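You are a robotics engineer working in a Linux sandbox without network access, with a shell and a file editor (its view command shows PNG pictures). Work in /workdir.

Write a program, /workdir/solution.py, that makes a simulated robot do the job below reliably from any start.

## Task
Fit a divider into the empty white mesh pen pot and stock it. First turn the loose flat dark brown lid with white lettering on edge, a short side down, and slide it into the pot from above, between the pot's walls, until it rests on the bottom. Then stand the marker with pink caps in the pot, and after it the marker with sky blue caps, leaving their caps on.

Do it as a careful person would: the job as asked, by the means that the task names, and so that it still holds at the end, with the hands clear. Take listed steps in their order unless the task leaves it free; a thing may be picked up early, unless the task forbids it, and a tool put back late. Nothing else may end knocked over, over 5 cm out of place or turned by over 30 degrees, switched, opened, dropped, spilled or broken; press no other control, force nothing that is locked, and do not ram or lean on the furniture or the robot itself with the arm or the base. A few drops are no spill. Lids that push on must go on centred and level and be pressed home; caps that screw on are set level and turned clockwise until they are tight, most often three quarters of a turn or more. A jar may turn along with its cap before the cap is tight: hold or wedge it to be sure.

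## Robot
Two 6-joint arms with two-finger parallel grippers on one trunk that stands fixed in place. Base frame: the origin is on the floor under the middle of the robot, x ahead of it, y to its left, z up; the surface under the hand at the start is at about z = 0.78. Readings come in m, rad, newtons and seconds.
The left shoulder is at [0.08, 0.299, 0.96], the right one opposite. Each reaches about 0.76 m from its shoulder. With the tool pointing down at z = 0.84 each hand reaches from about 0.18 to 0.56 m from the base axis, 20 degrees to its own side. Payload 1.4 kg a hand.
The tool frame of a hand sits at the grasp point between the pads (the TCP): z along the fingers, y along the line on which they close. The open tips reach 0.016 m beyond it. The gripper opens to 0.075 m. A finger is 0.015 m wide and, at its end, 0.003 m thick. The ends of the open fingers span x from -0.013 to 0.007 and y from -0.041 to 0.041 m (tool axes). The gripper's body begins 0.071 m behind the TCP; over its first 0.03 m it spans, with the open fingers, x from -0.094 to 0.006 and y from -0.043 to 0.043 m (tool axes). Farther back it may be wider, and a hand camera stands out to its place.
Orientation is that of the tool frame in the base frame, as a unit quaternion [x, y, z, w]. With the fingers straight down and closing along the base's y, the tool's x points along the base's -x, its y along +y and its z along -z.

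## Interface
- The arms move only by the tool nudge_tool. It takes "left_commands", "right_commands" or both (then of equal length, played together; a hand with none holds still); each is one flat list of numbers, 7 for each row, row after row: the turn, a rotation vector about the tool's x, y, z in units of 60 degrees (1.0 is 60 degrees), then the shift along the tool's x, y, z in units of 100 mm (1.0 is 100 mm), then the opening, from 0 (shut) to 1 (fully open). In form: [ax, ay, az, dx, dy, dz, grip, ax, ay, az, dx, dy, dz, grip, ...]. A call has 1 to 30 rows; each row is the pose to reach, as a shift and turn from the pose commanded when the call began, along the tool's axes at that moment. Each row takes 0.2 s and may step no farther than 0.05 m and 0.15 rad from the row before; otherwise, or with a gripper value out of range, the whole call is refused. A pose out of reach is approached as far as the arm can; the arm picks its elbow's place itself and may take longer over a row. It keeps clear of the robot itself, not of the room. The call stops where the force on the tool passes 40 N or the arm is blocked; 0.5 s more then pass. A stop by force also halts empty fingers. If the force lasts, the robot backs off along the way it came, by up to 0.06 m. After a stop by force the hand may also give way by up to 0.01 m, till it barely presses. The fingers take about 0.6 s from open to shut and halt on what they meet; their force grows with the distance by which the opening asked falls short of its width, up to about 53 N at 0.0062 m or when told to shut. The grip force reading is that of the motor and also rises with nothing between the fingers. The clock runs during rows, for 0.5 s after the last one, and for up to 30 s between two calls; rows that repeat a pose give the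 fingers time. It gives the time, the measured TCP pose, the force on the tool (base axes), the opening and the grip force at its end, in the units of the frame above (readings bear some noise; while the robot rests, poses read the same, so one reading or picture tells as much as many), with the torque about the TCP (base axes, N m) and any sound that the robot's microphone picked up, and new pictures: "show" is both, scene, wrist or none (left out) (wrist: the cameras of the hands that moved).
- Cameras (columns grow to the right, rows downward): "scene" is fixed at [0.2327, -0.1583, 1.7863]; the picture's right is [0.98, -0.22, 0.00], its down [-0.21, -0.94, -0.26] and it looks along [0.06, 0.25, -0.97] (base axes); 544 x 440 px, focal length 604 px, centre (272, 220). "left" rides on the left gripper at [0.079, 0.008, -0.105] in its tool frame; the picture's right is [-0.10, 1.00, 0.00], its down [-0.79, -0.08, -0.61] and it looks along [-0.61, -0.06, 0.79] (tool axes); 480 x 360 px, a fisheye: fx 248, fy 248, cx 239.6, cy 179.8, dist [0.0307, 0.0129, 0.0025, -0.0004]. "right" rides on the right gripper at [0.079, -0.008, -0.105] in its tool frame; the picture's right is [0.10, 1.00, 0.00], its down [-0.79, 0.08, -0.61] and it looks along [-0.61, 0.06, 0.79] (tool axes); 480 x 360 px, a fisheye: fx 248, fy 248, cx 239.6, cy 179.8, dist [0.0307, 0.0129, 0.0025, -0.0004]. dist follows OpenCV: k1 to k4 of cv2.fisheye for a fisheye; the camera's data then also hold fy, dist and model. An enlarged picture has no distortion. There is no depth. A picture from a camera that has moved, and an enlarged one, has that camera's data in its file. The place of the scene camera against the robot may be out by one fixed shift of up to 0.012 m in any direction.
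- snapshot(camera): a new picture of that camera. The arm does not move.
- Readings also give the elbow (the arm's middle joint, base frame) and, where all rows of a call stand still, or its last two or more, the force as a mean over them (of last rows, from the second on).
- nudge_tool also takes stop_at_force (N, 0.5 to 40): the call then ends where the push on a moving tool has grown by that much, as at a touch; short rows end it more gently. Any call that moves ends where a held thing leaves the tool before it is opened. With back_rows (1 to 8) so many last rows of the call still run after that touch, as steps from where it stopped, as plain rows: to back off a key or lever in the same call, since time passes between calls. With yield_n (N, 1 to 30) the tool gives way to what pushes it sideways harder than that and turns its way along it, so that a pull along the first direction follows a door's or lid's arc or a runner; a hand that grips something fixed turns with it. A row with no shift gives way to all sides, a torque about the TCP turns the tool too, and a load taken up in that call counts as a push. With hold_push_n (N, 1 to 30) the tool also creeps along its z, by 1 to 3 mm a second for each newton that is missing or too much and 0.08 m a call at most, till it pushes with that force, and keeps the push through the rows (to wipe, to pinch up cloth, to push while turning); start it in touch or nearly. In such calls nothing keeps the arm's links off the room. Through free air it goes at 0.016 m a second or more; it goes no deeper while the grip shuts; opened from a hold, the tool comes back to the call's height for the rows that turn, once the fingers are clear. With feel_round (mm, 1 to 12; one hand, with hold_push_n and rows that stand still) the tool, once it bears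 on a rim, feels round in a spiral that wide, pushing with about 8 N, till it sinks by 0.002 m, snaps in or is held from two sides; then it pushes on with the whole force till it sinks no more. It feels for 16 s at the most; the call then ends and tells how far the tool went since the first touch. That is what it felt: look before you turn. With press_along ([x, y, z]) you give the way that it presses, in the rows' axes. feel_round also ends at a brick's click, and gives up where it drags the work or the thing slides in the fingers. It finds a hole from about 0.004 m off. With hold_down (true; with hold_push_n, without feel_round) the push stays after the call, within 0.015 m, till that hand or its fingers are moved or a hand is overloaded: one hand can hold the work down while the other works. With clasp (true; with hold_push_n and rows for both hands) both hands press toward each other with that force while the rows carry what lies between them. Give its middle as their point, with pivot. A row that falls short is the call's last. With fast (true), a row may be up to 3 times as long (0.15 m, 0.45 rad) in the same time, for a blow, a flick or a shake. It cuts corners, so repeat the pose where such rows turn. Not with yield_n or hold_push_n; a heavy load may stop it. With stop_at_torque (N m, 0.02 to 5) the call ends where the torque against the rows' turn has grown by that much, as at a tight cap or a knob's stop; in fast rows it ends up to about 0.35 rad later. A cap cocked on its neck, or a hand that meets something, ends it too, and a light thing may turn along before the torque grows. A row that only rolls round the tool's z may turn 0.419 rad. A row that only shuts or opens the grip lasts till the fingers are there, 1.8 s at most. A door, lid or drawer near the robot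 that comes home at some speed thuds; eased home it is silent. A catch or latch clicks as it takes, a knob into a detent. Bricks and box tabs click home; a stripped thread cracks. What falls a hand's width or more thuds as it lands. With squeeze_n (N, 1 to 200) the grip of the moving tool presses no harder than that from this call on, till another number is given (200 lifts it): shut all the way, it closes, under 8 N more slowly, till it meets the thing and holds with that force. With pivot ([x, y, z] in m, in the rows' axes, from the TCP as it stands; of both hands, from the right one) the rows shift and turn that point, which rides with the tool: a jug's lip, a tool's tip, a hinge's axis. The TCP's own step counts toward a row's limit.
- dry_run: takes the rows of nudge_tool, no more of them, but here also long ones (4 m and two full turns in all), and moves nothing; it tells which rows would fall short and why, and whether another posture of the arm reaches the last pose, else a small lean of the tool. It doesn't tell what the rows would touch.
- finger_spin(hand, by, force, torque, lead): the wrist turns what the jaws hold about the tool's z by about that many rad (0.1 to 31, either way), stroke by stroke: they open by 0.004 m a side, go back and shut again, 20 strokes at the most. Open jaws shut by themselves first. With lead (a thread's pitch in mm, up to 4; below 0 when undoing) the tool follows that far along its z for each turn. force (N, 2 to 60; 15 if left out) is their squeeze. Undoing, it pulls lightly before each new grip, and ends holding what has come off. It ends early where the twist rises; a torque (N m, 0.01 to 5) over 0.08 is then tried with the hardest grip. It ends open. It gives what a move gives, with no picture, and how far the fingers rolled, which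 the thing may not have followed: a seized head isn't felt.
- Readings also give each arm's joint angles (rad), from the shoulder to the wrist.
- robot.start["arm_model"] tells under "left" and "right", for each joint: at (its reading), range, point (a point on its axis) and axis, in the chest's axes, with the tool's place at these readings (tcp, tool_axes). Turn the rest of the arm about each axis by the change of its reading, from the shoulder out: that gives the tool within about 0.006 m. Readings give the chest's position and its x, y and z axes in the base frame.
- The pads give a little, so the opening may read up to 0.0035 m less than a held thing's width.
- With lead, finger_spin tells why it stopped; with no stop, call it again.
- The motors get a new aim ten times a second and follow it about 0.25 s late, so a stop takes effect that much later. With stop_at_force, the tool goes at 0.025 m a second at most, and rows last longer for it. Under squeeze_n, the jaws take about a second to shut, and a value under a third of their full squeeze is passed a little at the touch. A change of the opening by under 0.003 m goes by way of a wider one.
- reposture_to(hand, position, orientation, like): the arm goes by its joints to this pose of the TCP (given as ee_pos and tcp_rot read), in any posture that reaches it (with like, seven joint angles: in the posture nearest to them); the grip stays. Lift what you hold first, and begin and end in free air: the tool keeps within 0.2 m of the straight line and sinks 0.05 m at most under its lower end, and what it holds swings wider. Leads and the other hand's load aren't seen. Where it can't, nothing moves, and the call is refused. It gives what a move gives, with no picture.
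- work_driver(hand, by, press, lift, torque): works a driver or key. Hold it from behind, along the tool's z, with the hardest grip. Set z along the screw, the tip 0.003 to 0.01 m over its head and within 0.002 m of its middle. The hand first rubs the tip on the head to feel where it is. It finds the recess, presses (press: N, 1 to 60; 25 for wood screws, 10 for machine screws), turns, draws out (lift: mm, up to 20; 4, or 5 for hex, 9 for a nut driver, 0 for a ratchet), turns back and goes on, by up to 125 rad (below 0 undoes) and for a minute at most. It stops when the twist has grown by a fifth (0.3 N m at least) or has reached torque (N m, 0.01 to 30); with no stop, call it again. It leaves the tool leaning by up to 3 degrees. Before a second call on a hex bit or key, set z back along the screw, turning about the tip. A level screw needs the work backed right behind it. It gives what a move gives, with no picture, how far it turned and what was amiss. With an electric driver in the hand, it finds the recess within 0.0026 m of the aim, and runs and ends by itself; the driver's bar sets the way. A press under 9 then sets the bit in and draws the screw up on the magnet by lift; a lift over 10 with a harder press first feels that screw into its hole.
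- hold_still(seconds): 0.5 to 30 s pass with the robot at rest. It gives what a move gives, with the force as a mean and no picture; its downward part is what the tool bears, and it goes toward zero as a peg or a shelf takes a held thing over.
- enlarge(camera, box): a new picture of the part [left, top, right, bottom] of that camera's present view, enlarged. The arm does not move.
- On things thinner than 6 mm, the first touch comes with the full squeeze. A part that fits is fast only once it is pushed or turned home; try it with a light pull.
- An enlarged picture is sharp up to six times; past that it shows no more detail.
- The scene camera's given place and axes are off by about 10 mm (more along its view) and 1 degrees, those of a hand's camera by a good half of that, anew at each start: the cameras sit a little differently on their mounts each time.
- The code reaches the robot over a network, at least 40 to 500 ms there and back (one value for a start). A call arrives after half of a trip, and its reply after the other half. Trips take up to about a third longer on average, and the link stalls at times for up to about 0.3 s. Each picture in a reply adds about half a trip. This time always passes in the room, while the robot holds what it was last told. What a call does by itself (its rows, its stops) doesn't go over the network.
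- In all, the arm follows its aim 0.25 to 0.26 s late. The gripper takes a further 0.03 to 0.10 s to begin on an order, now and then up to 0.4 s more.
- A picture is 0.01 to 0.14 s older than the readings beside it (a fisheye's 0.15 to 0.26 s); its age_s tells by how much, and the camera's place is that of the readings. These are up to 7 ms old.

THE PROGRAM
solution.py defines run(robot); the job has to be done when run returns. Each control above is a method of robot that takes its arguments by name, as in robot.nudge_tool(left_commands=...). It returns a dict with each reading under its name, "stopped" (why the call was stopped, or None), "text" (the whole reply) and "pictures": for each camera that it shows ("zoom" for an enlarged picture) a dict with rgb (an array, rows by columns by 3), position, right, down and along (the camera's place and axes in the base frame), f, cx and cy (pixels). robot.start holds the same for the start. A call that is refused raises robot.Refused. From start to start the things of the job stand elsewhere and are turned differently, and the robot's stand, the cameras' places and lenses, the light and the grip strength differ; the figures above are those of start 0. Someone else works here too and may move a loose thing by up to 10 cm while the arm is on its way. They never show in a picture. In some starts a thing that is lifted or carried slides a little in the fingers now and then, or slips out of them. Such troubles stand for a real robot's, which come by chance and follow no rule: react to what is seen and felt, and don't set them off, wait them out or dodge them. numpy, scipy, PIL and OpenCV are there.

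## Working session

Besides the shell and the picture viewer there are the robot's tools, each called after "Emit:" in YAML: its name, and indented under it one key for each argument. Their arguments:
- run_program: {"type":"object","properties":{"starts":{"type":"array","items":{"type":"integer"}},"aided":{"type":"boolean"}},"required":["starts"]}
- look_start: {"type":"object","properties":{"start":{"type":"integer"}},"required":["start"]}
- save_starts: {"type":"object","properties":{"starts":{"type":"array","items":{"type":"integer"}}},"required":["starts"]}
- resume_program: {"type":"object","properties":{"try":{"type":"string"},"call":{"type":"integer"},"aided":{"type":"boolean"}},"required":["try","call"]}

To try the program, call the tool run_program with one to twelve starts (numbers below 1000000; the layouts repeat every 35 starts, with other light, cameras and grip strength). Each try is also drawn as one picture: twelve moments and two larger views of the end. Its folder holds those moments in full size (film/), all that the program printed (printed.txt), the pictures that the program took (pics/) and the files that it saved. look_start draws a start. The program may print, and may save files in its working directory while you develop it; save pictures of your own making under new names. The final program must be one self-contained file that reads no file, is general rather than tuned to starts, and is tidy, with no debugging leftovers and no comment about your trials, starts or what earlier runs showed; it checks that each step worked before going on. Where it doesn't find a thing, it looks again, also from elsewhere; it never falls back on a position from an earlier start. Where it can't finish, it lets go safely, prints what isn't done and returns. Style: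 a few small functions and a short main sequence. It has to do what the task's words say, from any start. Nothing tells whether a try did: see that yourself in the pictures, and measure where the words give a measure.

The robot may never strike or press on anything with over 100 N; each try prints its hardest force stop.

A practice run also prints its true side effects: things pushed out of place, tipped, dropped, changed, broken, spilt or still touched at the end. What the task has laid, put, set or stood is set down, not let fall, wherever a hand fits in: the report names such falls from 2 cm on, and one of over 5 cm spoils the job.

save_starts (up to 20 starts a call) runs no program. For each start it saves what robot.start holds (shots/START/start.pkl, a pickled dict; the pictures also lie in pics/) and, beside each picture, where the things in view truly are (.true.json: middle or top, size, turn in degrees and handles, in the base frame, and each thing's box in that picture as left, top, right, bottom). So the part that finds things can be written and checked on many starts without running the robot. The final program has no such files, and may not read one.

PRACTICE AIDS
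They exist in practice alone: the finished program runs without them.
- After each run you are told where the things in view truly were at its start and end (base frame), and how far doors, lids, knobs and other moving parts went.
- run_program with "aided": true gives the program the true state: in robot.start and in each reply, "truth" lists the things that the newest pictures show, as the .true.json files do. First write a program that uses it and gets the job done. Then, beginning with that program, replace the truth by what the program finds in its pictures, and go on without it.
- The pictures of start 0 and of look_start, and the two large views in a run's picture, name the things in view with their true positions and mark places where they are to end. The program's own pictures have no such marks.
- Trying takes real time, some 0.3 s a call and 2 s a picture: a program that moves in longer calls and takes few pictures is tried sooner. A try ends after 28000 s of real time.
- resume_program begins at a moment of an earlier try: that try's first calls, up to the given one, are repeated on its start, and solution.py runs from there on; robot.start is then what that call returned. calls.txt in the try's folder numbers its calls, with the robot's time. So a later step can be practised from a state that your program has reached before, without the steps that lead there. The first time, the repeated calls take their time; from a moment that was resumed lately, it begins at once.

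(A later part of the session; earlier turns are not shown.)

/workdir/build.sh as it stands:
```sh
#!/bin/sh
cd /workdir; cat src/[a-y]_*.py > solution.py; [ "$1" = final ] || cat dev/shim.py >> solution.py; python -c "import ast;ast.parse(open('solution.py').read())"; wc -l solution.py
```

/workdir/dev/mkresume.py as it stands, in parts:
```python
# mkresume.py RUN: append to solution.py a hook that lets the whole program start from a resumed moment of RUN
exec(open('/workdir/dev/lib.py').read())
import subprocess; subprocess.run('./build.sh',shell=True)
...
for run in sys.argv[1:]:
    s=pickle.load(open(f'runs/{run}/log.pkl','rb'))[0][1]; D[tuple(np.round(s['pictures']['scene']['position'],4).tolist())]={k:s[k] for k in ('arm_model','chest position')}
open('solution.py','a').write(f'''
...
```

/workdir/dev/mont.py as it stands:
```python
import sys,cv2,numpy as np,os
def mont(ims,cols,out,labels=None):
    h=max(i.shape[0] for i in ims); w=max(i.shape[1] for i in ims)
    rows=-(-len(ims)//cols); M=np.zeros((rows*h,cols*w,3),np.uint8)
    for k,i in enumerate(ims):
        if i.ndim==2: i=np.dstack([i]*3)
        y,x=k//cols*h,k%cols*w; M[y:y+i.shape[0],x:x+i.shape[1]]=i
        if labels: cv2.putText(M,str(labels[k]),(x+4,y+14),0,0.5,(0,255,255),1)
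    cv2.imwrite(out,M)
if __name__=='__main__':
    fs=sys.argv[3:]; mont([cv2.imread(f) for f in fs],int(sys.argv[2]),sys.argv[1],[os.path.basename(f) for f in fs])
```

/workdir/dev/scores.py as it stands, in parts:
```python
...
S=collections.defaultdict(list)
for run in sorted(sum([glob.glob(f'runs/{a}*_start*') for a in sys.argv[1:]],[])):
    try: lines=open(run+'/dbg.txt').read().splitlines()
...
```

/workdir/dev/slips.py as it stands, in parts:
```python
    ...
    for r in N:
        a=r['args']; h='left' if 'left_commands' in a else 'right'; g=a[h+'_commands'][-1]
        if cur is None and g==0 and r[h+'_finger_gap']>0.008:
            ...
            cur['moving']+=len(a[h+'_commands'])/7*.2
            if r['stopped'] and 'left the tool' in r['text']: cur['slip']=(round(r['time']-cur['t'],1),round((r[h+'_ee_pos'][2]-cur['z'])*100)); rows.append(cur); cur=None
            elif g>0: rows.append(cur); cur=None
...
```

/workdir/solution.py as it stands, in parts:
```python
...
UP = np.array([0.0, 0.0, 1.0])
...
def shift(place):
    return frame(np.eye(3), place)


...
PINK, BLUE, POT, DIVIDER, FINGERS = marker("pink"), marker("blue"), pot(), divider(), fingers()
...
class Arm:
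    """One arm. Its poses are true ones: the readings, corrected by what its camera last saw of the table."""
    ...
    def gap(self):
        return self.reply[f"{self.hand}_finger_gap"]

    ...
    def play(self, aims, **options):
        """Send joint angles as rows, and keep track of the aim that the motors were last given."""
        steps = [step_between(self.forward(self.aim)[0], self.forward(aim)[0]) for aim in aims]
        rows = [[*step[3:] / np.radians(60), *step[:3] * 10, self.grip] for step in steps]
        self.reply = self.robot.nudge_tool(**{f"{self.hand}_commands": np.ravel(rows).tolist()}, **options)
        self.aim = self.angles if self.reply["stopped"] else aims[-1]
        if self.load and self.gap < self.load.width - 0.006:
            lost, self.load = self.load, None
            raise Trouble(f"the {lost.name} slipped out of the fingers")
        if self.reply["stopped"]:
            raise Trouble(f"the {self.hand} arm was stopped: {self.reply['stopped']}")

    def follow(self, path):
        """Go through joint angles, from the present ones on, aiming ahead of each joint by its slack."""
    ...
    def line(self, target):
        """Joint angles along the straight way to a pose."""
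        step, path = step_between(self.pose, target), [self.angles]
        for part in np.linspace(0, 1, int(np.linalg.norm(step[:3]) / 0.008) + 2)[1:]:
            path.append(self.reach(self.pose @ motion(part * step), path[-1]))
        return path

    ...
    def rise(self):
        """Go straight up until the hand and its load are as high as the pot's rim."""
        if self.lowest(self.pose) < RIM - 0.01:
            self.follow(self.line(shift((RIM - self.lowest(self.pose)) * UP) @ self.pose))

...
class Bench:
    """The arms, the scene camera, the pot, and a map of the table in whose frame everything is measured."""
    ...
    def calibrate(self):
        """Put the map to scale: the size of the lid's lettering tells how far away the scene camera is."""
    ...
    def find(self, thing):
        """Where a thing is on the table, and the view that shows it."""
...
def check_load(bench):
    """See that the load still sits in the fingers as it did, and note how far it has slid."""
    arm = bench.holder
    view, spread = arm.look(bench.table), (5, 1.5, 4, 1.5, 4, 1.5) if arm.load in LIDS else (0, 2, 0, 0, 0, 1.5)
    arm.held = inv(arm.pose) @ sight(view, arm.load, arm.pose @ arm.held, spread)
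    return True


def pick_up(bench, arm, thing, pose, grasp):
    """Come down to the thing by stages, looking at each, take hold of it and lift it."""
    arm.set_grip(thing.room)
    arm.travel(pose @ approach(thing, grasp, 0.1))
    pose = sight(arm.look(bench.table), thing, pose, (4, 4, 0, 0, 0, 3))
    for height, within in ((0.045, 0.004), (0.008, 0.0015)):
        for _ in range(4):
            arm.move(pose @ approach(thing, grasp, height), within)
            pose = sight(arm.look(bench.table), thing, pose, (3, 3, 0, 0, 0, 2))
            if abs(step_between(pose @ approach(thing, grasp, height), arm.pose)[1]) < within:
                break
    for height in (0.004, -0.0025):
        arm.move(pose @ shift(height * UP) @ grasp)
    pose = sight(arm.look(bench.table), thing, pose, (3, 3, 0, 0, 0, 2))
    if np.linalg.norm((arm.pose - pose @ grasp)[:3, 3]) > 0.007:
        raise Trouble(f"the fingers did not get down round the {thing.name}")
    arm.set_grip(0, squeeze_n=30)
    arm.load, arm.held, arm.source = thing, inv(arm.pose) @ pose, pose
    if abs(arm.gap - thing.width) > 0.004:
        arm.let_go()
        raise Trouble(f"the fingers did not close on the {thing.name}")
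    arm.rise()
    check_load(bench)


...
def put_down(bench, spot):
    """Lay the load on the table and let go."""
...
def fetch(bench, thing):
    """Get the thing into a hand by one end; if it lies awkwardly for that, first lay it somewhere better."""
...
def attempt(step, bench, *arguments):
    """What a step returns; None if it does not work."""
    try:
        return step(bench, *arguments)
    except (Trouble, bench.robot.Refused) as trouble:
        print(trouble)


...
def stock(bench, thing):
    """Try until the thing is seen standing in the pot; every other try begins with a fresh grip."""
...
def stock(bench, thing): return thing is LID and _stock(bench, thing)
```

```bash
cd /workdir; cat > dev/slips2.py <<'E'
exec(open('/workdir/dev/lib.py').read())
rows=[]
for run in sorted(sum([glob.glob(f'runs/{a}*_start*') for a in sys.argv[1:]],[])):
    try: L=pickle.load(open(f'{run}/log.pkl','rb'))
    except Exception: continue
    cur=None; tr=None
    def lid(r): return next((x for x in r.get('truth',[]) if 'pad lid' in x['name'] and 'centre' in x),None) if isinstance(r,dict) else None
    for i,(t,r) in enumerate(L):
        if lid(r): tr=lid(r)
        if t!='nudge_tool': continue
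        a=r['args']; h='left' if 'left_commands' in a else 'right'
        if 'squeeze_n' in a and r[h+'_finger_gap']>0.05: cur=(a['squeeze_n'],tr,r[h+'_ee_pos'][2]); rows.append((cur[0],None))
        if cur and r['stopped'] and 'left the tool' in r['text']:
            af=[lid(x) for _,x in L[i+1:i+40] if lid(x)]
            if af and cur[1]:
                x=af[min(2,len(af)-1)]; rows[-1]=(cur[0],f"h{round((r[h+'_ee_pos'][2]-cur[2])*100)} d{np.linalg.norm(np.subtract(x['centre'],cur[1]['centre'])[:2])*1000:.0f} yaw{(x['yaw']-cur[1]['yaw']+90)%180-90:.0f} tilt{x['tilt']}")
            else: rows[-1]=(cur[0],'?')
            cur=None
for sq in sorted({r[0] for r in rows}): print(sq,sum(r[0]==sq for r in rows),'lifts:',[r[1] for r in rows if r[0]==sq and r[1]])
E
python dev/slips2.py 01 02 03
cat > dev/hook_lifts.py <<'E'

# ---- practice only: lift the lid until it slips, then do the first step of the job from there
_sg = Arm.set_grip
def _wgrip(s, gap, **k):
    if k: k['squeeze_n'] = 12
    _sg(s, gap, **k)
Arm.set_grip = _wgrip
def _cycle(bench):
    fetch(bench, LID); arm = bench.holder
    arm.follow(arm.line(shift(0.06 * UP) @ arm.pose)); check_load(bench)
    put_down(bench, arm.source); arm.rise(); return True
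def _run(robot):
    bench = Bench(robot); bench.calibrate(); bench.pot, _ = bench.find(POT)
    for k in range(7):
        if not attempt(_cycle, bench): break
    if bench.holder: attempt(recover, bench, 0)
    print(k + 1, 'lifts', stock(bench, LID))
E
./build.sh; cat dev/hook_lifts.py >> solution.py
```

```text
1.5 1 lifts: ['h5 d2 yaw0 tilt0']
2.5 1 lifts: []
4 1 lifts: ['h9 d14 yaw-3 tilt0']
8 2 lifts: []
30 115 lifts: ['h7 d5 yaw-7 tilt0', 'h19 d153 yaw-54 tilt95', 'h2 d1 yaw-1 tilt0', 'h7 d8 yaw0 tilt0', 'h9 d59 yaw26 tilt0', 'h29 d276 yaw0 tilt90', 'h8 d9 yaw0 tilt0', '?', '?', '?', '?', 'h14 d53 yaw-27 tilt180', 'h5 d1 yaw0 tilt0', 'h9 d14 yaw2 tilt180', 'h21 d175 yaw-89 tilt180', 'h5 d3 yaw1 tilt180']
200 19 lifts: ['h15 d56 yaw76 tilt180', 'h7 d8 yaw0 tilt0', 'h13 d83 yaw81 tilt180', 'h8 d9 yaw0 tilt0', 'h7 d4 yaw0 tilt0', 'h5 d1 yaw-2 tilt0']
927 solution.py
```

Emit:
run_program:
  starts: [1065,1070,1050,9,13,30,6,47]
  aided: true

```text
start 1065: the program ran to its end; ended at 847 s after 289 calls; force stops 0; side effects: none; picture: runs/035_start1065/film.png
truly, at the start (base frame, m): brown ink pad lid middle [0.35, -0.1, 0.786], turned -90.0 degrees; pen pot top [0.37, 0.044, 0.784], turned -55.0 degrees; pink marker middle [0.32, 0.215, 0.787], turned 0.0 degrees; sky blue marker middle [0.41, 0.235, 0.787], turned 0.0 degrees; pink brush tip cap middle [0.32, 0.262, 0.787], turned 0.0 degrees; sky blue brush tip cap middle [0.41, 0.282, 0.787], turned 0.0 degrees; pink fine tip cap middle [0.32, 0.138, 0.787], turned 180.0 degrees; sky blue fine tip cap middle [0.41, 0.158, 0.787], turned 180.0 degrees; dotted embossing plate middle [0.525, -0.475, 0.783], turned -88.0 degrees; pen pot middle [0.37, 0.044, 0.829], turned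 -55.0 degrees; green card strip middle [0.54, -0.31, 0.78]; dark green fine tip cap middle [0.559, 0.322, 0.787], turned 54.0 degrees; white card panel middle [0.548, -0.195, 0.78]; dark green marker middle [0.622, 0.278, 0.787], turned -126.0 degrees; turtle card strip middle [0.592, 0.125, 0.784]; small white card middle [0.66, -0.465, 0.78]
truly, at the end (base frame, m): brown ink pad lid middle [0.372, 0.044, 0.831], turned -124.0 degrees; pen pot top [0.372, 0.044, 0.784], turned -58.0 degrees; pink marker middle [0.32, 0.215, 0.787], turned 0.0 degrees; sky blue marker middle [0.41, 0.235, 0.787], turned 0.0 degrees; pen pot middle [0.372, 0.044, 0.829], turned -58.0 degrees; pink fine tip cap middle [0.32, 0.138, 0.787], turned 180.0 degrees; pink brush tip cap middle [0.32, 0.262, 0.787], turned 0.0 degrees; sky blue fine tip cap middle [0.41, 0.158, 0.787], turned 180.0 degrees; sky blue brush tip cap middle [0.41, 0.282, 0.787], turned 0.0 degrees; light green marker middle [0.576, 0.004, 0.79], turned 157.0 degrees; white card panel middle [0.548, -0.195, 0.78]; stamp scrubber middle [0.525, 0.54, 0.786], turned -88.0 degrees; pencil middle [0.3, 0.7, 0.784], turned -90.0 degrees; pencil middle [0.35, 0.7, 0.784], turned -90.0 degrees; dark green fine tip cap middle [0.559, 0.322, 0.787], turned 54.0 degrees; grid paper pad middle [0.596, 0.092, 0.782], turned -92.0 degrees
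truly, parts that move: spray button slides from 0 (shut) to 6 (open) mm: -0 at the start, -0 to -0 on the way, -0 at the end; square punch ram slides from 0 (shut) to 8 (open) mm: -0 at the start, -0 to -0 on the way, -0 at the end; square punch lever turns from 0 (shut) to 20 (open) degrees: -0 at the start, -0 to -0 on the way, -0 at the end
the lid slipped out of the fingers
the lid slipped out of the fingers
the lid is not to be seen in the pot
the lid slipped out of the fingers
the lid is not to be seen in the pot
the lid slipped out of the fingers
the lid is not to be seen in the pot
4 lifts True

start 1070: the program ran to its end; ended at 577 s after 206 calls; force stops 0; side effects: none; picture: runs/035_start1070/film.png
truly, at the start (base frame, m): brown ink pad lid middle [0.45, -0.2, 0.786], turned -90.0 degrees; pen pot top [0.508, -0.046, 0.784], turned -59.0 degrees; pink marker middle [0.42, 0.115, 0.787], turned 0.0 degrees; sky blue marker middle [0.51, 0.135, 0.787], turned 0.0 degrees; pink brush tip cap middle [0.42, 0.162, 0.787], turned 0.0 degrees; pink fine tip cap middle [0.42, 0.038, 0.787], turned 180.0 degrees; sky blue brush tip cap middle [0.51, 0.182, 0.787], turned 0.0 degrees; sky blue fine tip cap middle [0.51, 0.058, 0.787], turned 180.0 degrees; pen pot middle [0.508, -0.046, 0.829], turned -59.0 degrees; dark green fine tip cap middle [0.659, 0.222, 0.787], turned 54.0 degrees; dotted embossing plate middle [0.625, -0.575, 0.783], turned -88.0 degrees; green card strip middle [0.64, -0.41, 0.78]
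truly, at the end (base frame, m): brown ink pad lid middle [0.51, -0.048, 0.831], turned -145.0 degrees; pen pot top [0.511, -0.049, 0.784], turned -57.0 degrees; pink marker middle [0.42, 0.115, 0.787], turned 0.0 degrees; sky blue marker middle [0.51, 0.135, 0.787], turned 0.0 degrees; pen pot middle [0.511, -0.049, 0.829], turned -57.0 degrees; pink fine tip cap middle [0.42, 0.038, 0.787], turned 180.0 degrees; sky blue fine tip cap middle [0.51, 0.058, 0.787], turned 180.0 degrees; pencil middle [0.4, 0.6, 0.784], turned -90.0 degrees; pencil middle [0.45, 0.6, 0.784], turned -90.0 degrees; pink brush tip cap middle [0.42, 0.162, 0.787], turned 0.0 degrees; light green marker middle [0.676, -0.096, 0.79], turned 157.0 degrees; sky blue brush tip cap middle [0.51, 0.182, 0.787], turned 0.0 degrees; grid paper pad middle [0.696, -0.008, 0.782], turned -92.0 degrees; white card panel middle [0.648, -0.295, 0.78]; turtle card strip middle [0.692, 0.025, 0.784]; stamp scrubber middle [0.625, 0.44, 0.786], turned -88.0 degrees
truly, parts that move: spray button slides from 0 (shut) to 6 (open) mm: -0 at the start, -0 to -0 on the way, -0 at the end; square punch ram slides from 0 (shut) to 8 (open) mm: -0 at the start, -0 to -0 on the way, -0 at the end; square punch lever turns from 0 (shut) to 20 (open) degrees: -0 at the start, -0 to -0 on the way, -0 at the end
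the lid slipped out of the fingers
5 lifts True

start 1050: the program ran to its end; ended at 643 s after 238 calls; force stops 0; side effects: none; picture: runs/035_start1050/film.png
truly, at the start (base frame, m): brown ink pad lid middle [0.4, -0.1, 0.786], turned -90.0 degrees; pen pot top [0.421, 0.044, 0.784], turned 61.0 degrees; pink marker middle [0.37, 0.215, 0.787], turned 0.0 degrees; sky blue marker middle [0.46, 0.235, 0.787], turned 0.0 degrees; pink fine tip cap middle [0.37, 0.138, 0.787], turned 180.0 degrees; pink brush tip cap middle [0.37, 0.262, 0.787], turned 0.0 degrees; pen pot middle [0.421, 0.044, 0.829], turned 61.0 degrees; sky blue fine tip cap middle [0.46, 0.158, 0.787], turned 180.0 degrees; sky blue brush tip cap middle [0.46, 0.282, 0.787], turned 0.0 degrees; dotted embossing plate middle [0.575, -0.475, 0.783], turned -88.0 degrees; green card strip middle [0.59, -0.31, 0.78]; dark green fine tip cap middle [0.609, 0.322, 0.787], turned 54.0 degrees; turtle card strip middle [0.642, 0.125, 0.784]; white card panel middle [0.598, -0.195, 0.78]; grid paper pad middle [0.646, 0.092, 0.782], turned -92.0 degrees; light green marker middle [0.626, 0.004, 0.79], turned 157.0 degrees
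truly, at the end (base frame, m): brown ink pad lid middle [0.42, 0.044, 0.831], turned -144.0 degrees; pen pot top [0.423, 0.046, 0.784], turned 58.0 degrees; pink marker middle [0.37, 0.215, 0.787], turned 0.0 degrees; sky blue marker middle [0.46, 0.235, 0.787], turned 0.0 degrees; pen pot middle [0.423, 0.046, 0.829], turned 58.0 degrees; pink fine tip cap middle [0.37, 0.138, 0.787], turned 180.0 degrees; sky blue fine tip cap middle [0.46, 0.158, 0.787], turned 180.0 degrees; pink brush tip cap middle [0.37, 0.262, 0.787], turned 0.0 degrees; pencil middle [0.35, 0.7, 0.784], turned -90.0 degrees; light green marker middle [0.626, 0.004, 0.79], turned 157.0 degrees; sky blue brush tip cap middle [0.46, 0.282, 0.787], turned 0.0 degrees; white card panel middle [0.598, -0.195, 0.78]; pencil middle [0.4, 0.7, 0.784], turned -90.0 degrees; grid paper pad middle [0.646, 0.092, 0.782], turned -92.0 degrees; stamp scrubber middle [0.575, 0.54, 0.786], turned -88.0 degrees; turtle card strip middle [0.642, 0.125, 0.784]
truly, parts that move: spray button slides from 0 (shut) to 6 (open) mm: -0 at the start, -0 to -0 on the way, -0 at the end; square punch ram slides from 0 (shut) to 8 (open) mm: -0 at the start, -0 to -0 on the way, -0 at the end
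the lid slipped out of the fingers
6 lifts True

start 9: the program ran to its end; ended at 1252 s after 428 calls; force stops 0; side effects: none; picture: runs/035_start9/film.png
truly, at the start (base frame, m): brown ink pad lid middle [0.45, -0.15, 0.786], turned -90.0 degrees; pen pot top [0.47, -0.017, 0.784], turned 1.0 degrees; pink marker middle [0.42, 0.165, 0.787], turned 0.0 degrees; sky blue marker middle [0.51, 0.185, 0.787], turned 0.0 degrees; pink brush tip cap middle [0.42, 0.212, 0.787], turned 0.0 degrees; pink fine tip cap middle [0.42, 0.088, 0.787], turned 180.0 degrees; pen pot middle [0.47, -0.017, 0.829], turned 1.0 degrees; sky blue fine tip cap middle [0.51, 0.108, 0.787], turned 180.0 degrees; sky blue brush tip cap middle [0.51, 0.232, 0.787], turned 0.0 degrees; dotted embossing plate middle [0.625, -0.525, 0.783], turned -88.0 degrees; green card strip middle [0.64, -0.36, 0.78]; dark green fine tip cap middle [0.659, 0.272, 0.787], turned 54.0 degrees; turtle card strip middle [0.692, 0.075, 0.784]
truly, at the end (base frame, m): brown ink pad lid middle [0.588, -0.151, 0.786], turned 37.0 degrees; pen pot top [0.47, -0.017, 0.784], turned 1.0 degrees; pink marker middle [0.42, 0.165, 0.787], turned 0.0 degrees; sky blue marker middle [0.51, 0.185, 0.787], turned 0.0 degrees; pen pot middle [0.47, -0.017, 0.829], turned 1.0 degrees; pink fine tip cap middle [0.42, 0.088, 0.787], turned 180.0 degrees; sky blue fine tip cap middle [0.51, 0.108, 0.787], turned 180.0 degrees; pencil middle [0.4, 0.65, 0.784], turned -90.0 degrees; pink brush tip cap middle [0.42, 0.212, 0.787], turned 0.0 degrees; pencil middle [0.45, 0.65, 0.784], turned -90.0 degrees; light green marker middle [0.676, -0.046, 0.79], turned 157.0 degrees; white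 card panel middle [0.648, -0.245, 0.78]; sky blue brush tip cap middle [0.51, 0.232, 0.787], turned 0.0 degrees; grid paper pad middle [0.696, 0.042, 0.782], turned -92.0 degrees; turtle card strip middle [0.692, 0.075, 0.784]; spray button middle [0.63, 0.625, 0.892], slid to -0.0 (shut 0.0, open 0.006)
truly, parts that move: spray button slides from 0 (shut) to 6 (open) mm: -0 at the start, -0 to -0 on the way, -0 at the end; square punch lever turns from 0 (shut) to 20 (open) degrees: -0 at the start, -0 to -0 on the way, -0 at the end; square punch ram slides from 0 (shut) to 8 (open) mm: -0 at the start, -0 to -0 on the way, -0 at the end
the lid slipped out of the fingers
the lid slipped out of the fingers
the lid is not to be seen in the pot
the lid slipped out of the fingers
the lid is not to be seen in the pot
the lid was not found
the lid lies out of reach
the lid is not to be seen in the pot
the lid was not found
the lid lies out of reach
the lid is not to be seen in the pot
the lid was not found
the lid lies out of reach
the lid is not to be seen in the pot
the lid was not found
the lid lies out of reach
the lid is not to be seen in the pot
the lid was not found
the lid lies out of reach
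the lid is not to be seen in the pot
the lid was not found
the lid lies out of reach
the lid is not to be seen in the pot
5 lifts False

start 13: the program ran to its end; ended at 293 s after 101 calls; force stops 0; side effects: none; picture: runs/035_start13/film.png
truly, at the start (base frame, m): brown ink pad lid middle [0.35, -0.15, 0.786], turned -90.0 degrees; pen pot top [0.371, -0.015, 0.784], turned 22.0 degrees; pink marker middle [0.32, 0.165, 0.787], turned 0.0 degrees; sky blue marker middle [0.41, 0.185, 0.787], turned 0.0 degrees; pen pot middle [0.371, -0.015, 0.829], turned 22.0 degrees; pink brush tip cap middle [0.32, 0.212, 0.787], turned 0.0 degrees; pink fine tip cap middle [0.32, 0.088, 0.787], turned 180.0 degrees; sky blue fine tip cap middle [0.41, 0.108, 0.787], turned 180.0 degrees; sky blue brush tip cap middle [0.41, 0.232, 0.787], turned 0.0 degrees; white card panel middle [0.548, -0.245, 0.78]; light green marker middle [0.576, -0.046, 0.79], turned 157.0 degrees; dark green fine tip cap middle [0.559, 0.272, 0.787], turned 54.0 degrees; grid paper pad middle [0.596, 0.042, 0.782], turned -92.0 degrees; turtle card strip middle [0.592, 0.075, 0.784]; green card strip middle [0.54, -0.36, 0.78]; dark green marker middle [0.622, 0.228, 0.787], turned -126.0 degrees
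truly, at the end (base frame, m): brown ink pad lid middle [0.375, -0.015, 0.831], turned -141.0 degrees; pink marker middle [0.32, 0.165, 0.787], turned 0.0 degrees; sky blue marker middle [0.41, 0.185, 0.787], turned 0.0 degrees; pen pot middle [0.374, -0.018, 0.829], turned 25.0 degrees; pink fine tip cap middle [0.32, 0.088, 0.787], turned 180.0 degrees; pencil middle [0.3, 0.65, 0.784], turned -90.0 degrees; sky blue fine tip cap middle [0.41, 0.108, 0.787], turned 180.0 degrees; pencil middle [0.35, 0.65, 0.784], turned -90.0 degrees; stamp scrubber middle [0.525, 0.49, 0.786], turned -88.0 degrees; pink brush tip cap middle [0.32, 0.212, 0.787], turned 0.0 degrees; stamp cleaner spray middle [0.53, 0.625, 0.83], turned -90.0 degrees; sky blue brush tip cap middle [0.41, 0.232, 0.787], turned 0.0 degrees; light green marker middle [0.576, -0.046, 0.79], turned 157.0 degrees; white card panel middle [0.548, -0.245, 0.78]; grid paper pad middle [0.596, 0.042, 0.782], turned -92.0 degrees; dark green fine tip cap middle [0.559, 0.272, 0.787], turned 54.0 degrees
truly, parts that move: spray button slides from 0 (shut) to 6 (open) mm: -0 at the start, -0 to -0 on the way, -0 at the end; square punch ram slides from 0 (shut) to 8 (open) mm: -0 at the start, -0 to -0 on the way, -0 at the end
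the lid slipped out of the fingers
1 lifts True

start 30: the program ran to its end; ended at 617 s after 205 calls; force stops 0; side effects: none; picture: runs/035_start30/film.png
truly, at the start (base frame, m): brown ink pad lid middle [0.4, -0.15, 0.786], turned -90.0 degrees; pen pot top [0.424, -0.011, 0.784], turned 38.0 degrees; pink marker middle [0.37, 0.165, 0.787], turned 0.0 degrees; sky blue marker middle [0.46, 0.185, 0.787], turned 0.0 degrees; pink brush tip cap middle [0.37, 0.212, 0.787], turned 0.0 degrees; pink fine tip cap middle [0.37, 0.088, 0.787], turned 180.0 degrees; pen pot middle [0.424, -0.011, 0.829], turned 38.0 degrees; sky blue fine tip cap middle [0.46, 0.108, 0.787], turned 180.0 degrees; sky blue brush tip cap middle [0.46, 0.232, 0.787], turned 0.0 degrees; dotted embossing plate middle [0.575, -0.525, 0.783], turned -88.0 degrees; green card strip middle [0.59, -0.36, 0.78]; dark green fine tip cap middle [0.609, 0.272, 0.787], turned 54.0 degrees; turtle card strip middle [0.642, 0.075, 0.784]; white card panel middle [0.598, -0.245, 0.78]; grid paper pad middle [0.646, 0.042, 0.782], turned -92.0 degrees; dark green marker middle [0.671, 0.228, 0.787], turned -126.0 degrees
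truly, at the end (base frame, m): brown ink pad lid middle [0.427, -0.011, 0.831], turned -140.0 degrees; pen pot top [0.426, -0.01, 0.784], turned 39.0 degrees; pink marker middle [0.37, 0.165, 0.787], turned 0.0 degrees; sky blue marker middle [0.46, 0.185, 0.787], turned 0.0 degrees; pen pot middle [0.426, -0.01, 0.829], turned 39.0 degrees; pink fine tip cap middle [0.37, 0.088, 0.787], turned 180.0 degrees; sky blue fine tip cap middle [0.46, 0.108, 0.787], turned 180.0 degrees; pencil middle [0.35, 0.65, 0.784], turned -90.0 degrees; pencil middle [0.4, 0.65, 0.784], turned -90.0 degrees; pink brush tip cap middle [0.37, 0.212, 0.787], turned 0.0 degrees; light green marker middle [0.626, -0.046, 0.79], turned 157.0 degrees; sky blue brush tip cap middle [0.46, 0.232, 0.787], turned 0.0 degrees; white card panel middle [0.598, -0.245, 0.78]; stamp scrubber middle [0.575, 0.49, 0.786], turned -88.0 degrees; stamp cleaner spray middle [0.58, 0.625, 0.83], turned -90.0 degrees; grid paper pad middle [0.646, 0.042, 0.782], turned -92.0 degrees
truly, parts that move: spray button slides from 0 (shut) to 6 (open) mm: -0 at the start, -0 to -0 on the way, -0 at the end; square punch ram slides from 0 (shut) to 8 (open) mm: -0 at the start, -0 to -0 on the way, -0 at the end
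the lid slipped out of the fingers
5 lifts True

start 6: the program ran to its end; ended at 826 s after 259 calls; force stops 0; side effects: none; picture: runs/035_start6/film.png
truly, at the start (base frame, m): brown ink pad lid middle [0.4, -0.15, 0.786], turned -90.0 degrees; pen pot top [0.43, -0.004, 0.784], turned -120.0 degrees; pink marker middle [0.37, 0.165, 0.787], turned 0.0 degrees; sky blue marker middle [0.46, 0.185, 0.787], turned 0.0 degrees; pink brush tip cap middle [0.37, 0.212, 0.787], turned 0.0 degrees; pink fine tip cap middle [0.37, 0.088, 0.787], turned 180.0 degrees; sky blue fine tip cap middle [0.46, 0.108, 0.787], turned 180.0 degrees; sky blue brush tip cap middle [0.46, 0.232, 0.787], turned 0.0 degrees; pen pot middle [0.43, -0.004, 0.829], turned -120.0 degrees; dotted embossing plate middle [0.575, -0.525, 0.783], turned -88.0 degrees; dark green fine tip cap middle [0.609, 0.272, 0.787], turned 54.0 degrees; green card strip middle [0.59, -0.36, 0.78]; turtle card strip middle [0.642, 0.075, 0.784]; grid paper pad middle [0.646, 0.042, 0.782], turned -92.0 degrees; dark green marker middle [0.672, 0.228, 0.787], turned -126.0 degrees; light green marker middle [0.626, -0.046, 0.79], turned 157.0 degrees
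truly, at the end (base frame, m): brown ink pad lid middle [0.432, -0.004, 0.831], turned -138.0 degrees; pen pot top [0.432, -0.005, 0.784], turned -122.0 degrees; pink marker middle [0.37, 0.165, 0.787], turned 0.0 degrees; sky blue marker middle [0.46, 0.185, 0.787], turned 0.0 degrees; pen pot middle [0.432, -0.005, 0.829], turned -122.0 degrees; pink fine tip cap middle [0.37, 0.088, 0.787], turned 180.0 degrees; sky blue fine tip cap middle [0.46, 0.108, 0.787], turned 180.0 degrees; pencil middle [0.35, 0.65, 0.784], turned -90.0 degrees; pencil middle [0.4, 0.65, 0.784], turned -90.0 degrees; pink brush tip cap middle [0.37, 0.212, 0.787], turned 0.0 degrees; light green marker middle [0.626, -0.046, 0.79], turned 157.0 degrees; white card panel middle [0.598, -0.245, 0.78]; sky blue brush tip cap middle [0.46, 0.232, 0.787], turned 0.0 degrees; stamp scrubber middle [0.575, 0.49, 0.786], turned -88.0 degrees; grid paper pad middle [0.646, 0.042, 0.782], turned -92.0 degrees; stamp cleaner spray middle [0.58, 0.625, 0.83], turned -90.0 degrees
truly, parts that move: spray button slides from 0 (shut) to 6 (open) mm: -0 at the start, -0 to -0 on the way, -0 at the end; square punch ram slides from 0 (shut) to 8 (open) mm: -0 at the start, -0 to -0 on the way, -0 at the end
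the lid slipped out of the fingers
7 lifts True

start 47: the program ran to its end; ended at 541 s after 177 calls; force stops 0; side effects: none; picture: runs/035_start47/film.png
truly, at the start (base frame, m): brown ink pad lid middle [0.4, -0.15, 0.786], turned -90.0 degrees; pen pot top [0.42, -0.004, 0.784], turned -136.0 degrees; pink marker middle [0.37, 0.165, 0.787], turned 0.0 degrees; sky blue marker middle [0.46, 0.185, 0.787], turned 0.0 degrees; pen pot middle [0.42, -0.004, 0.829], turned -136.0 degrees; pink brush tip cap middle [0.37, 0.212, 0.787], turned 0.0 degrees; pink fine tip cap middle [0.37, 0.088, 0.787], turned 180.0 degrees; sky blue fine tip cap middle [0.46, 0.108, 0.787], turned 180.0 degrees; sky blue brush tip cap middle [0.46, 0.232, 0.787], turned 0.0 degrees; white card panel middle [0.598, -0.245, 0.78]; light green marker middle [0.626, -0.046, 0.79], turned 157.0 degrees; dark green fine tip cap middle [0.609, 0.272, 0.787], turned 54.0 degrees; grid paper pad middle [0.646, 0.042, 0.782], turned -92.0 degrees; turtle card strip middle [0.642, 0.075, 0.784]; green card strip middle [0.59, -0.36, 0.78]; dark green marker middle [0.671, 0.228, 0.787], turned -126.0 degrees
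truly, at the end (base frame, m): brown ink pad lid middle [0.421, -0.005, 0.831], turned -140.0 degrees; pen pot top [0.422, -0.003, 0.784], turned -134.0 degrees; pink marker middle [0.37, 0.165, 0.787], turned 0.0 degrees; sky blue marker middle [0.46, 0.185, 0.787], turned 0.0 degrees; pen pot middle [0.422, -0.003, 0.829], turned -134.0 degrees; pink fine tip cap middle [0.37, 0.088, 0.787], turned 180.0 degrees; pencil middle [0.35, 0.65, 0.784], turned -90.0 degrees; sky blue fine tip cap middle [0.46, 0.108, 0.787], turned 180.0 degrees; pencil middle [0.4, 0.65, 0.784], turned -90.0 degrees; pink brush tip cap middle [0.37, 0.212, 0.787], turned 0.0 degrees; light green marker middle [0.626, -0.046, 0.79], turned 157.0 degrees; stamp scrubber middle [0.575, 0.49, 0.786], turned -88.0 degrees; stamp cleaner spray middle [0.58, 0.625, 0.83], turned -90.0 degrees; sky blue brush tip cap middle [0.46, 0.232, 0.787], turned 0.0 degrees; white card panel middle [0.598, -0.245, 0.78]; grid paper pad middle [0.646, 0.042, 0.782], turned -92.0 degrees
truly, parts that move: spray button slides from 0 (shut) to 6 (open) mm: -0 at the start, -0 to -0 on the way, -0 at the end; square punch ram slides from 0 (shut) to 8 (open) mm: -0 at the start, -0 to -0 on the way, -0 at the end
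the lid slipped out of the fingers
4 lifts True
```

```bash
cd /workdir; ./build.sh; python dev/slips2.py 035; grep -h '!!.*left the tool' runs/035_start*/dbg.txt | awk '{print $6}' | tr '\n' ' '; echo; sed 's/ \+/ /g; s/\[ /[/g; s/\[[0-9, ]*\] corr/c/; s/ gap.*//; s/brown ink pad //' runs/035_start9/dbg.txt | grep -v "TRUE [ps]" | grep -B9 -A2 "thud" | grep -E "TRUE|==|!!|fit lid" | cut -c1-120 | tail -12
```

```text
927 solution.py
12 49 lifts: ['h6 d3 yaw-1 tilt0', 'h9 d49 yaw-6 tilt0', 'h9 d17 yaw2 tilt0', 'h9 d57 yaw-14 tilt0', 'h4 d4 yaw-1 tilt0', 'h9 d55 yaw5 tilt0', 'h4 d2 yaw0 tilt0', 'h7 d1 yaw0 tilt0', 'h5 d1 yaw0 tilt0', 'h9 d26 yaw3 tilt0', 'h8 d8 yaw-1 tilt0', 'h21 d47 yaw-6 tilt0', 'h20 d89 yaw-47 tilt180']
11 14 14 14 12 14 9 12 9 14 13 13 8 
```

```bash
cd /workdir && cat build.sh && wc -l src/* && cat src/a_head.py src/b_vision.py
```

```text
#!/bin/sh
cd /workdir; cat src/[a-y]_*.py > solution.py; [ "$1" = final ] || cat dev/shim.py >> solution.py; python -c "import ast;ast.parse(open('solution.py').read())"; wc -l solution.py
   65 src/a_head.py
  258 src/b_vision.py
  170 src/c_arm.py
  346 src/d_job.py
  839 total
"""Stand a lid on edge in a mesh pen pot as a divider, then stand the pink and the blue marker in it."""
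from itertools import product
from operator import itemgetter

import cv2
import numpy as np
from scipy.optimize import least_squares
from scipy.spatial.transform import Rotation

TABLE = 0.78
FLOOR, RIM, POT_RADIUS = TABLE + 0.004, TABLE + 0.098, 0.04
TIP, OPEN, ROOM = 0.016, 0.075, 0.025  # fingers: tips beyond the grasp point, widest gap, play round a thing
UP = np.array([0.0, 0.0, 1.0])
inv = np.linalg.inv
random = np.random.default_rng(0)


class Trouble(Exception):
    """A step did not work."""


# ---------------------------------------------------------------- geometry

def unit(v):
    return v / np.linalg.norm(v, axis=-1, keepdims=True)


def frame(axes, place):
    pose = np.eye(4)
    pose[:3, :3], pose[:3, 3] = axes, place
    return pose


def shift(place):
    return frame(np.eye(3), place)


def turn(axis, degrees):
    return frame(Rotation.from_euler(axis, degrees, degrees=True).as_matrix(), 0)


def motion(step):
    """The pose for a shift and a rotation vector."""
    return frame(Rotation.from_rotvec(step[3:]).as_matrix(), step[:3])


def step_between(a, b):
    """The shift and the rotation vector that lead from pose a to pose b, in the axes of a."""
    d = inv(a) @ b
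    return np.r_[d[:3, 3], Rotation.from_matrix(d[:3, :3]).as_rotvec()]


def carry(pose, points):
    return np.asarray(points) @ pose[:3, :3].T + pose[:3, 3]


def bearing(v):
    return np.degrees(np.arctan2(v[1], v[0]))


def circle(radius, count):
    angle = (np.arange(count) + 0.5) * 2 * np.pi / count
    return radius * np.c_[np.cos(angle), np.sin(angle), 0 * angle]


# ---------------------------------------------------------------- pictures

CELL = 0.001
CORNER = np.array([0.15, -0.5, TABLE])
GRID = CORNER + CELL * np.moveaxis(np.mgrid[:700, :1100, :1], 0, -1)[:, :, 0]
WOOD = [130, 100, 75]  # the table's colour, for a view that shows none of it


def ramp(x, low, high):
    return np.clip((x - low) / (high - low), 0, 1)


def tints(rgb):
    """How much each pixel has of each colour of the job; rgb is relative to the table's colour."""
    red, green, blue = np.moveaxis(np.log(cv2.GaussianBlur(rgb, (0, 0), 0.7) + 0.03), -1, 0)
    warm, cool, light = red - green, blue - green, (red + green + blue) / 3
    return {"brown": ramp(warm, 0.02, 0.18) * ramp(cool, 0.2, 0.1),
            "pink": ramp(warm, -0.05, 0.15) * ramp(cool, 0.1, 0.4),
            "blue": ramp(warm, -0.2, -0.5) * ramp(cool, 0.2, 0.45) * ramp(light, -0.5, 0.0),
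            "teal": ramp(warm, -0.25, -0.65) * ramp(light, 0.0, -0.5),
            "black": ramp(red, -0.2, -1.0) * ramp(warm, -0.6, -0.4),
            "white": np.maximum(blue, -1.0)}


class View:
    """A picture and its camera."""

    def __init__(self, picture, camera):
        axes = np.c_[picture["right"], picture["down"], picture["along"]]
        self.camera, self.given = camera, frame(Rotation.from_matrix(axes).as_matrix(), picture["position"])
        self.pose = self.given.copy()
        self.rgb, self.f, self.dist = picture["rgb"].astype(np.float32), picture["f"], picture.get("dist")
        self.centre = np.array([picture["cx"], picture["cy"]]) - (0.5 if self.dist is None else 0)

    def pixels(self, points, pose=None):
        local = carry(inv(self.pose if pose is None else pose), points)
        if self.dist is None:
            scale = 1 / np.maximum(local[..., 2], 1e-3)
        else:
            off = np.hypot(local[..., 0], local[..., 1]) + 1e-9
            angle = np.arctan2(off, local[..., 2])
            scale = angle * np.polyval(np.r_[self.dist[::-1], 1], angle ** 2) / off
        return local[..., :2] * (self.f * scale)[..., None] + self.centre

    def sample(self, image, points):
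        """The image's values at a 2-d array of points; NaN outside the picture."""
        return cv2.remap(image, self.pixels(points).astype(np.float32), None, cv2.INTER_LINEAR,
                         borderValue=(np.nan,) * 3)

    def balance(self, colour=None):
        """Take colours relative to the given one, or else to the usual colour of the table in view."""
        if colour is None:
            seen = np.r_[self.sample(self.rgb, GRID[100:500:6, ::6]).reshape(-1, 3), [WOOD]]
            colour = np.median(seen[seen[:, 0] > 1.1 * seen[:, 2] + 8], axis=0)
        self.rgb = self.rgb / np.float32(colour)
        self.tints = tints(self.rgb)
        return self


def grain(rgb):
    grey = np.log(np.nan_to_num(rgb.mean(2), nan=1.0) + 0.2)
    return cv2.GaussianBlur(grey, (0, 0), 1.0) - cv2.GaussianBlur(grey, (0, 0), 6)


def top_view(views, pick, height=0.0, stride=1):
    """Several views put together as one picture of a level plane, seen from straight above."""
    whole = None
    for view in views:
        part = view.sample(pick(view), GRID[::stride, ::stride] + height * UP)
        whole = part if whole is None else np.where(np.isnan(part), whole, part)
    return whole


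def matches(seen, table, reach, half=20):
    """Places of patches in one top view, and where the same wood grain lies in the other."""
    usable = cv2.erode(np.uint8((seen[..., 0] > 0.45) & np.isfinite(table[..., 0])), np.ones((2 * half + 1,) * 2))
    seen, table, edge = grain(seen), grain(table), half + reach
    for i, j in np.argwhere(usable[edge:-edge:half, edge:-edge:half]) * half + edge:
        fit = cv2.matchTemplate(table[i - edge:i + edge + 1, j - edge:j + edge + 1],
                                seen[i - half:i + half + 1, j - half:j + half + 1], cv2.TM_CCOEFF_NORMED)
        m, n = np.unravel_index(fit.argmax(), fit.shape)
        if fit[m, n] > 0.55 and 0 < min(m, n) and max(m, n) < 2 * reach:
            fine = [(a - c) / (2 * (a - 2 * b + c) - 1e-9) for a, b, c in (fit[m - 1:m + 2, n], fit[m, n - 1:n + 2])]
            yield GRID[i, j], GRID[i, j] + CELL * np.r_[np.add([m, n], fine) - reach, 0]


def settle(view, table):
    """Move the view's camera until it sees the table's grain where the map has it; how many patches then agree."""
    for reach in (60, 10, 3):
        pairs = np.array(list(matches(view.sample(view.rgb, GRID), table, reach)))
        if len(pairs) < 15:
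            return 0
        pixels, step = view.pixels(pairs[:, 0]), np.zeros(6)
        for scale in (8, 3, 1, 0.4):
            found = least_squares(lambda s: (view.pixels(pairs[:, 1], view.pose @ motion(s)) - pixels).ravel(),
                                  step, loss="cauchy", f_scale=scale, x_scale=[1, 1, 1, 5, 5, 5], max_nfev=30)
            step = found.x
        view.pose = view.pose @ motion(step)
    return np.sum(np.hypot(*found.fun.reshape(-1, 2).T) < 1)


def register(view, table):
    """Correct the place of a hand's camera by the table's grain, if enough of that is in view."""
    given, best, most = view.pose, view.pose, 24
    for nod in (0, 3, -3, 6, -6):
        view.pose = given @ turn("x", nod)
        agreeing = settle(view, table)
        if agreeing > most:
            best, most = view.pose, agreeing
        if most > 100:
            break
    view.pose = best


# ---------------------------------------------------------------- the things, and how to find them

LETTERING = """
........................#....................#.....##.............
.............##.........##...................#.....##.............
.............##.........##...................#.....##.............
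.............##..#####..##.#..##.....#.####..#..##.##.............
.............##..##..#..####...#..#....#..#..#..#..##.............
.............##..##..#..####...######.##..#..#..#..##.............
.............##..##..#..##.#...##.##...#..#..#..#..##.............
.............###.##.###.##.##...#..#...####..##.#####.............
####..####...###..#..#..#.#.......####..#..#.####....#.##..#.#..#.
#..##.#..##.#...#.#.##..#.##..#...#..##.#.#..#.......#.##..#.#.#..
####..####..#...#.#.#.###.#####...#...#..##..####....#.#.#.#.###..
#...#.#.##..#...#..##.##..#.###...#..##..#...#.......#.#.###.#.##.
##.##.#..##.##.##..##.##..#..##...####...#...####....#.#..##.#..#."""


class Thing:
    """Convex coloured parts and thin white marks, in the thing's own axes: x along it, z up as it lies.

    marks are points, the way in which the mark runs at each, and how far beside it the white has ended.
    The thing's outline shows above the height `shown`; a fit that scores over `sure` is believed."""

    def __init__(self, name, parts=(), marks=None, height=0.0, length=0.0, width=0.0, hold=0.0, shown=-1, sure=0.2):
        self.name, self.parts, self.marks, self.shown, self.sure = name, parts, marks, shown, sure
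        self.height, self.length, self.width, self.hold = height, length, width, hold
        self.room = min(width + ROOM, OPEN)  # the gap of the fingers round it

    def probes(self, eye):
        """Seen from eye: points that should have a tint, and for each two points beside it that should not."""
        for tint, corners in self.parts:
            points, out = outline(corners, eye, self.shown)
            yield tint, np.hstack([[points + k * out for k in (-d, d, d + 0.003)] for d in (0.0008, 0.0025)])
        if self.marks:
            points, ways, widths = self.marks
            across = unit(np.cross(ways, points - eye))
            yield "white", np.hstack([[points, points - d * across, points + d * across] for d in widths])


def outline(corners, eye, shown, spacing=0.004):
    """Points along the outline of a convex body seen from eye, and the way out at each."""
    middle = corners.mean(0)
    axes = np.linalg.svd([middle - eye])[2]
    local = (corners - eye) @ axes.T
    hull = corners[cv2.convexHull(np.float32(local[:, 1:] / local[:, :1]), returnPoints=False)[:, 0]]
    edges = np.roll(hull, -1, axis=0) - hull
    ends = np.cumsum(np.linalg.norm(edges, axis=1))
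    at = np.arange(spacing / 2, ends[-1], spacing)
    k = np.searchsorted(ends, at)
    points = hull[k] + edges[k] - unit(edges[k]) * (ends[k] - at)[:, None]
    out = unit(np.cross(edges[k], points - eye))
    out *= np.sign(np.sum(out * (points - middle), axis=1, keepdims=True))
    return points[points[:, 2] > shown], out[points[:, 2] > shown]


def rod(radius, start, end):
    ring = circle(radius, 12)[:, ::-1]
    return np.r_[ring + [start, 0, 0], ring + [end, 0, 0]]


def marker(tint):
    parts = [("teal", rod(0.0066, -0.0445, 0.0445)), (tint, rod(0.007, -0.0795, -0.0445)),
             (tint, rod(0.007, 0.0445, 0.0795))]
    return Thing(f"{tint} marker", parts, height=0.0067, length=0.159, width=0.0135, hold=0.032, sure=0.2)


def lid(face):
    """The lid with its lettering up (1) or down (-1)."""
    rim = circle(0.004, 16)
    rim += np.sign(rim) * [0.043, 0.03, 0]
    rows, columns = np.nonzero([[c == "#" for c in row] for row in LETTERING.split()])
    ink = 0.001 * np.c_[columns - 32.5, np.where(rows < 8, 20.4, 7.8) - rows, 0 * rows + 5.7]
    body = np.r_[rim - 0.0055 * face * UP, rim + 0.004 * face * UP]
    marks, sure = ((ink, [1, 0, 0], [0.008]), 0.68) if face > 0 else (None, 0.34)
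    return Thing("lid", [("brown", body)], marks, height=0.0057, length=0.094, width=0.068, hold=0.034, sure=sure)


def pot():
    rim = circle(0.0394, 72) - 0.0005 * UP
    return Thing("pot", marks=(rim, np.cross(UP, rim), [0.0022, 0.004]), height=RIM - TABLE, sure=0.14)


def divider():
    slab = np.mgrid[-0.0325:0.0325:2j, -0.0052:0.0052:2j, -0.093:-0.001:2j].reshape(3, -1).T
    return Thing("divider", [("brown", slab)], shown=-0.012, sure=0.3)


def fingers():
    finger = 0.001 * np.array([[1, 36.7, 16], [3.7, 36.7, 16], [3.7, 41.2, 16], [-26.5, 36.7, -19], [3.7, 49.7, -19]])
    return Thing("fingers", [("black", finger), ("black", finger * [1, -1, 1])])


LIDS = LID, UPTURNED = lid(1), lid(-1)
PINK, BLUE, POT, DIVIDER, FINGERS = marker("pink"), marker("blue"), pot(), divider(), fingers()


def fit(view, thing, pose, spread):
    """The pose near the given one at which the thing best matches the view, and a score for each tint.

    spread tells how far it may be off, in the thing's axes: three shifts in mm, three turns in degrees and,
    if given, its size in per cent. A thing with marks is fitted by these alone, as they are the sharper."""
    spread = np.r_[spread, 0][:7] * np.r_[[0.001] * 3, [np.pi / 180] * 3, 0.01]
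    probes = list(thing.probes(carry(inv(pose), view.pose[:3, 3])))[-1 if thing.marks else 0:]

    def contrasts(steps):
        axes = pose[:3, :3] @ Rotation.from_rotvec(steps[:, 3:6]).as_matrix() * (1 + steps[:, 6:, None])
        for tint, points in probes:
            points = points.reshape(-1, 3) @ axes.transpose(0, 2, 1) + carry(pose, steps[:, None, :3])
            on, left, right = np.split(view.sample(view.tints[tint], points), 3, axis=1)
            yield np.tanh(1.5 * np.maximum(np.nan_to_num(on - np.maximum(left, right)), 0))

    mean, scatter = np.zeros(7), np.eye(7)
    for count in [1200] + [250] * 14:
        trials = random.multivariate_normal(mean, scatter, count)
        cost = 0.002 * np.sum(trials ** 2, axis=1) - np.hstack(list(contrasts(trials * spread))).mean(1)
        best = trials[np.argsort(cost)[:25]]
        scatter = 0.3 * scatter + 0.7 * (best - mean).T @ (best - mean) / len(best)
        mean = best.mean(0)
    step = mean * spread
    found = list(zip(probes, contrasts(step[None])))
    scores = [np.hstack([c for (t, _), c in found if t == tint]).mean() for tint, _ in probes]
    return pose @ motion(step[:6]) @ np.diag([1 + step[6]] * 3 + [1]), scores


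def search(views, thing, count=5):
    """The likeliest poses of a thing that lies or stands on the table, no farther ahead than the arms reach."""
    probes = list(thing.probes(UP))
    tops = {tint: top_view(views, lambda v: v.tints[tint], thing.height, 2) for tint, _ in probes}
    yaws = [0] if thing is POT else np.arange(0, 360 if thing is LID else 180, 6)
    scores = np.zeros((len(yaws),) + GRID[::2, ::2].shape[:2], np.float32)
    for score, yaw in zip(scores, yaws):
        for tint, points in probes:
            kernel = np.zeros((91, 91), np.float32)
            cells = np.rint(carry(turn("z", yaw), points)[..., :2] / (2 * CELL)).astype(int) + 45
            np.add.at(kernel, (cells[..., 0], cells[..., 1]), np.array([[2], [-1], [-1]]))
            score += cv2.filter2D(np.nan_to_num(tops[tint]), -1, kernel)
    scores[:, GRID[::2, 0, 0] > 0.68] = 0
    for _ in range(count):
        k, i, j = np.unravel_index(scores.argmax(), scores.shape)
        scores[:, max(i - 15, 0):i + 15, max(j - 15, 0):j + 15] = 0
        yield shift(GRID[2 * i, 2 * j] + thing.height * UP) @ turn("z", yaws[k])
```

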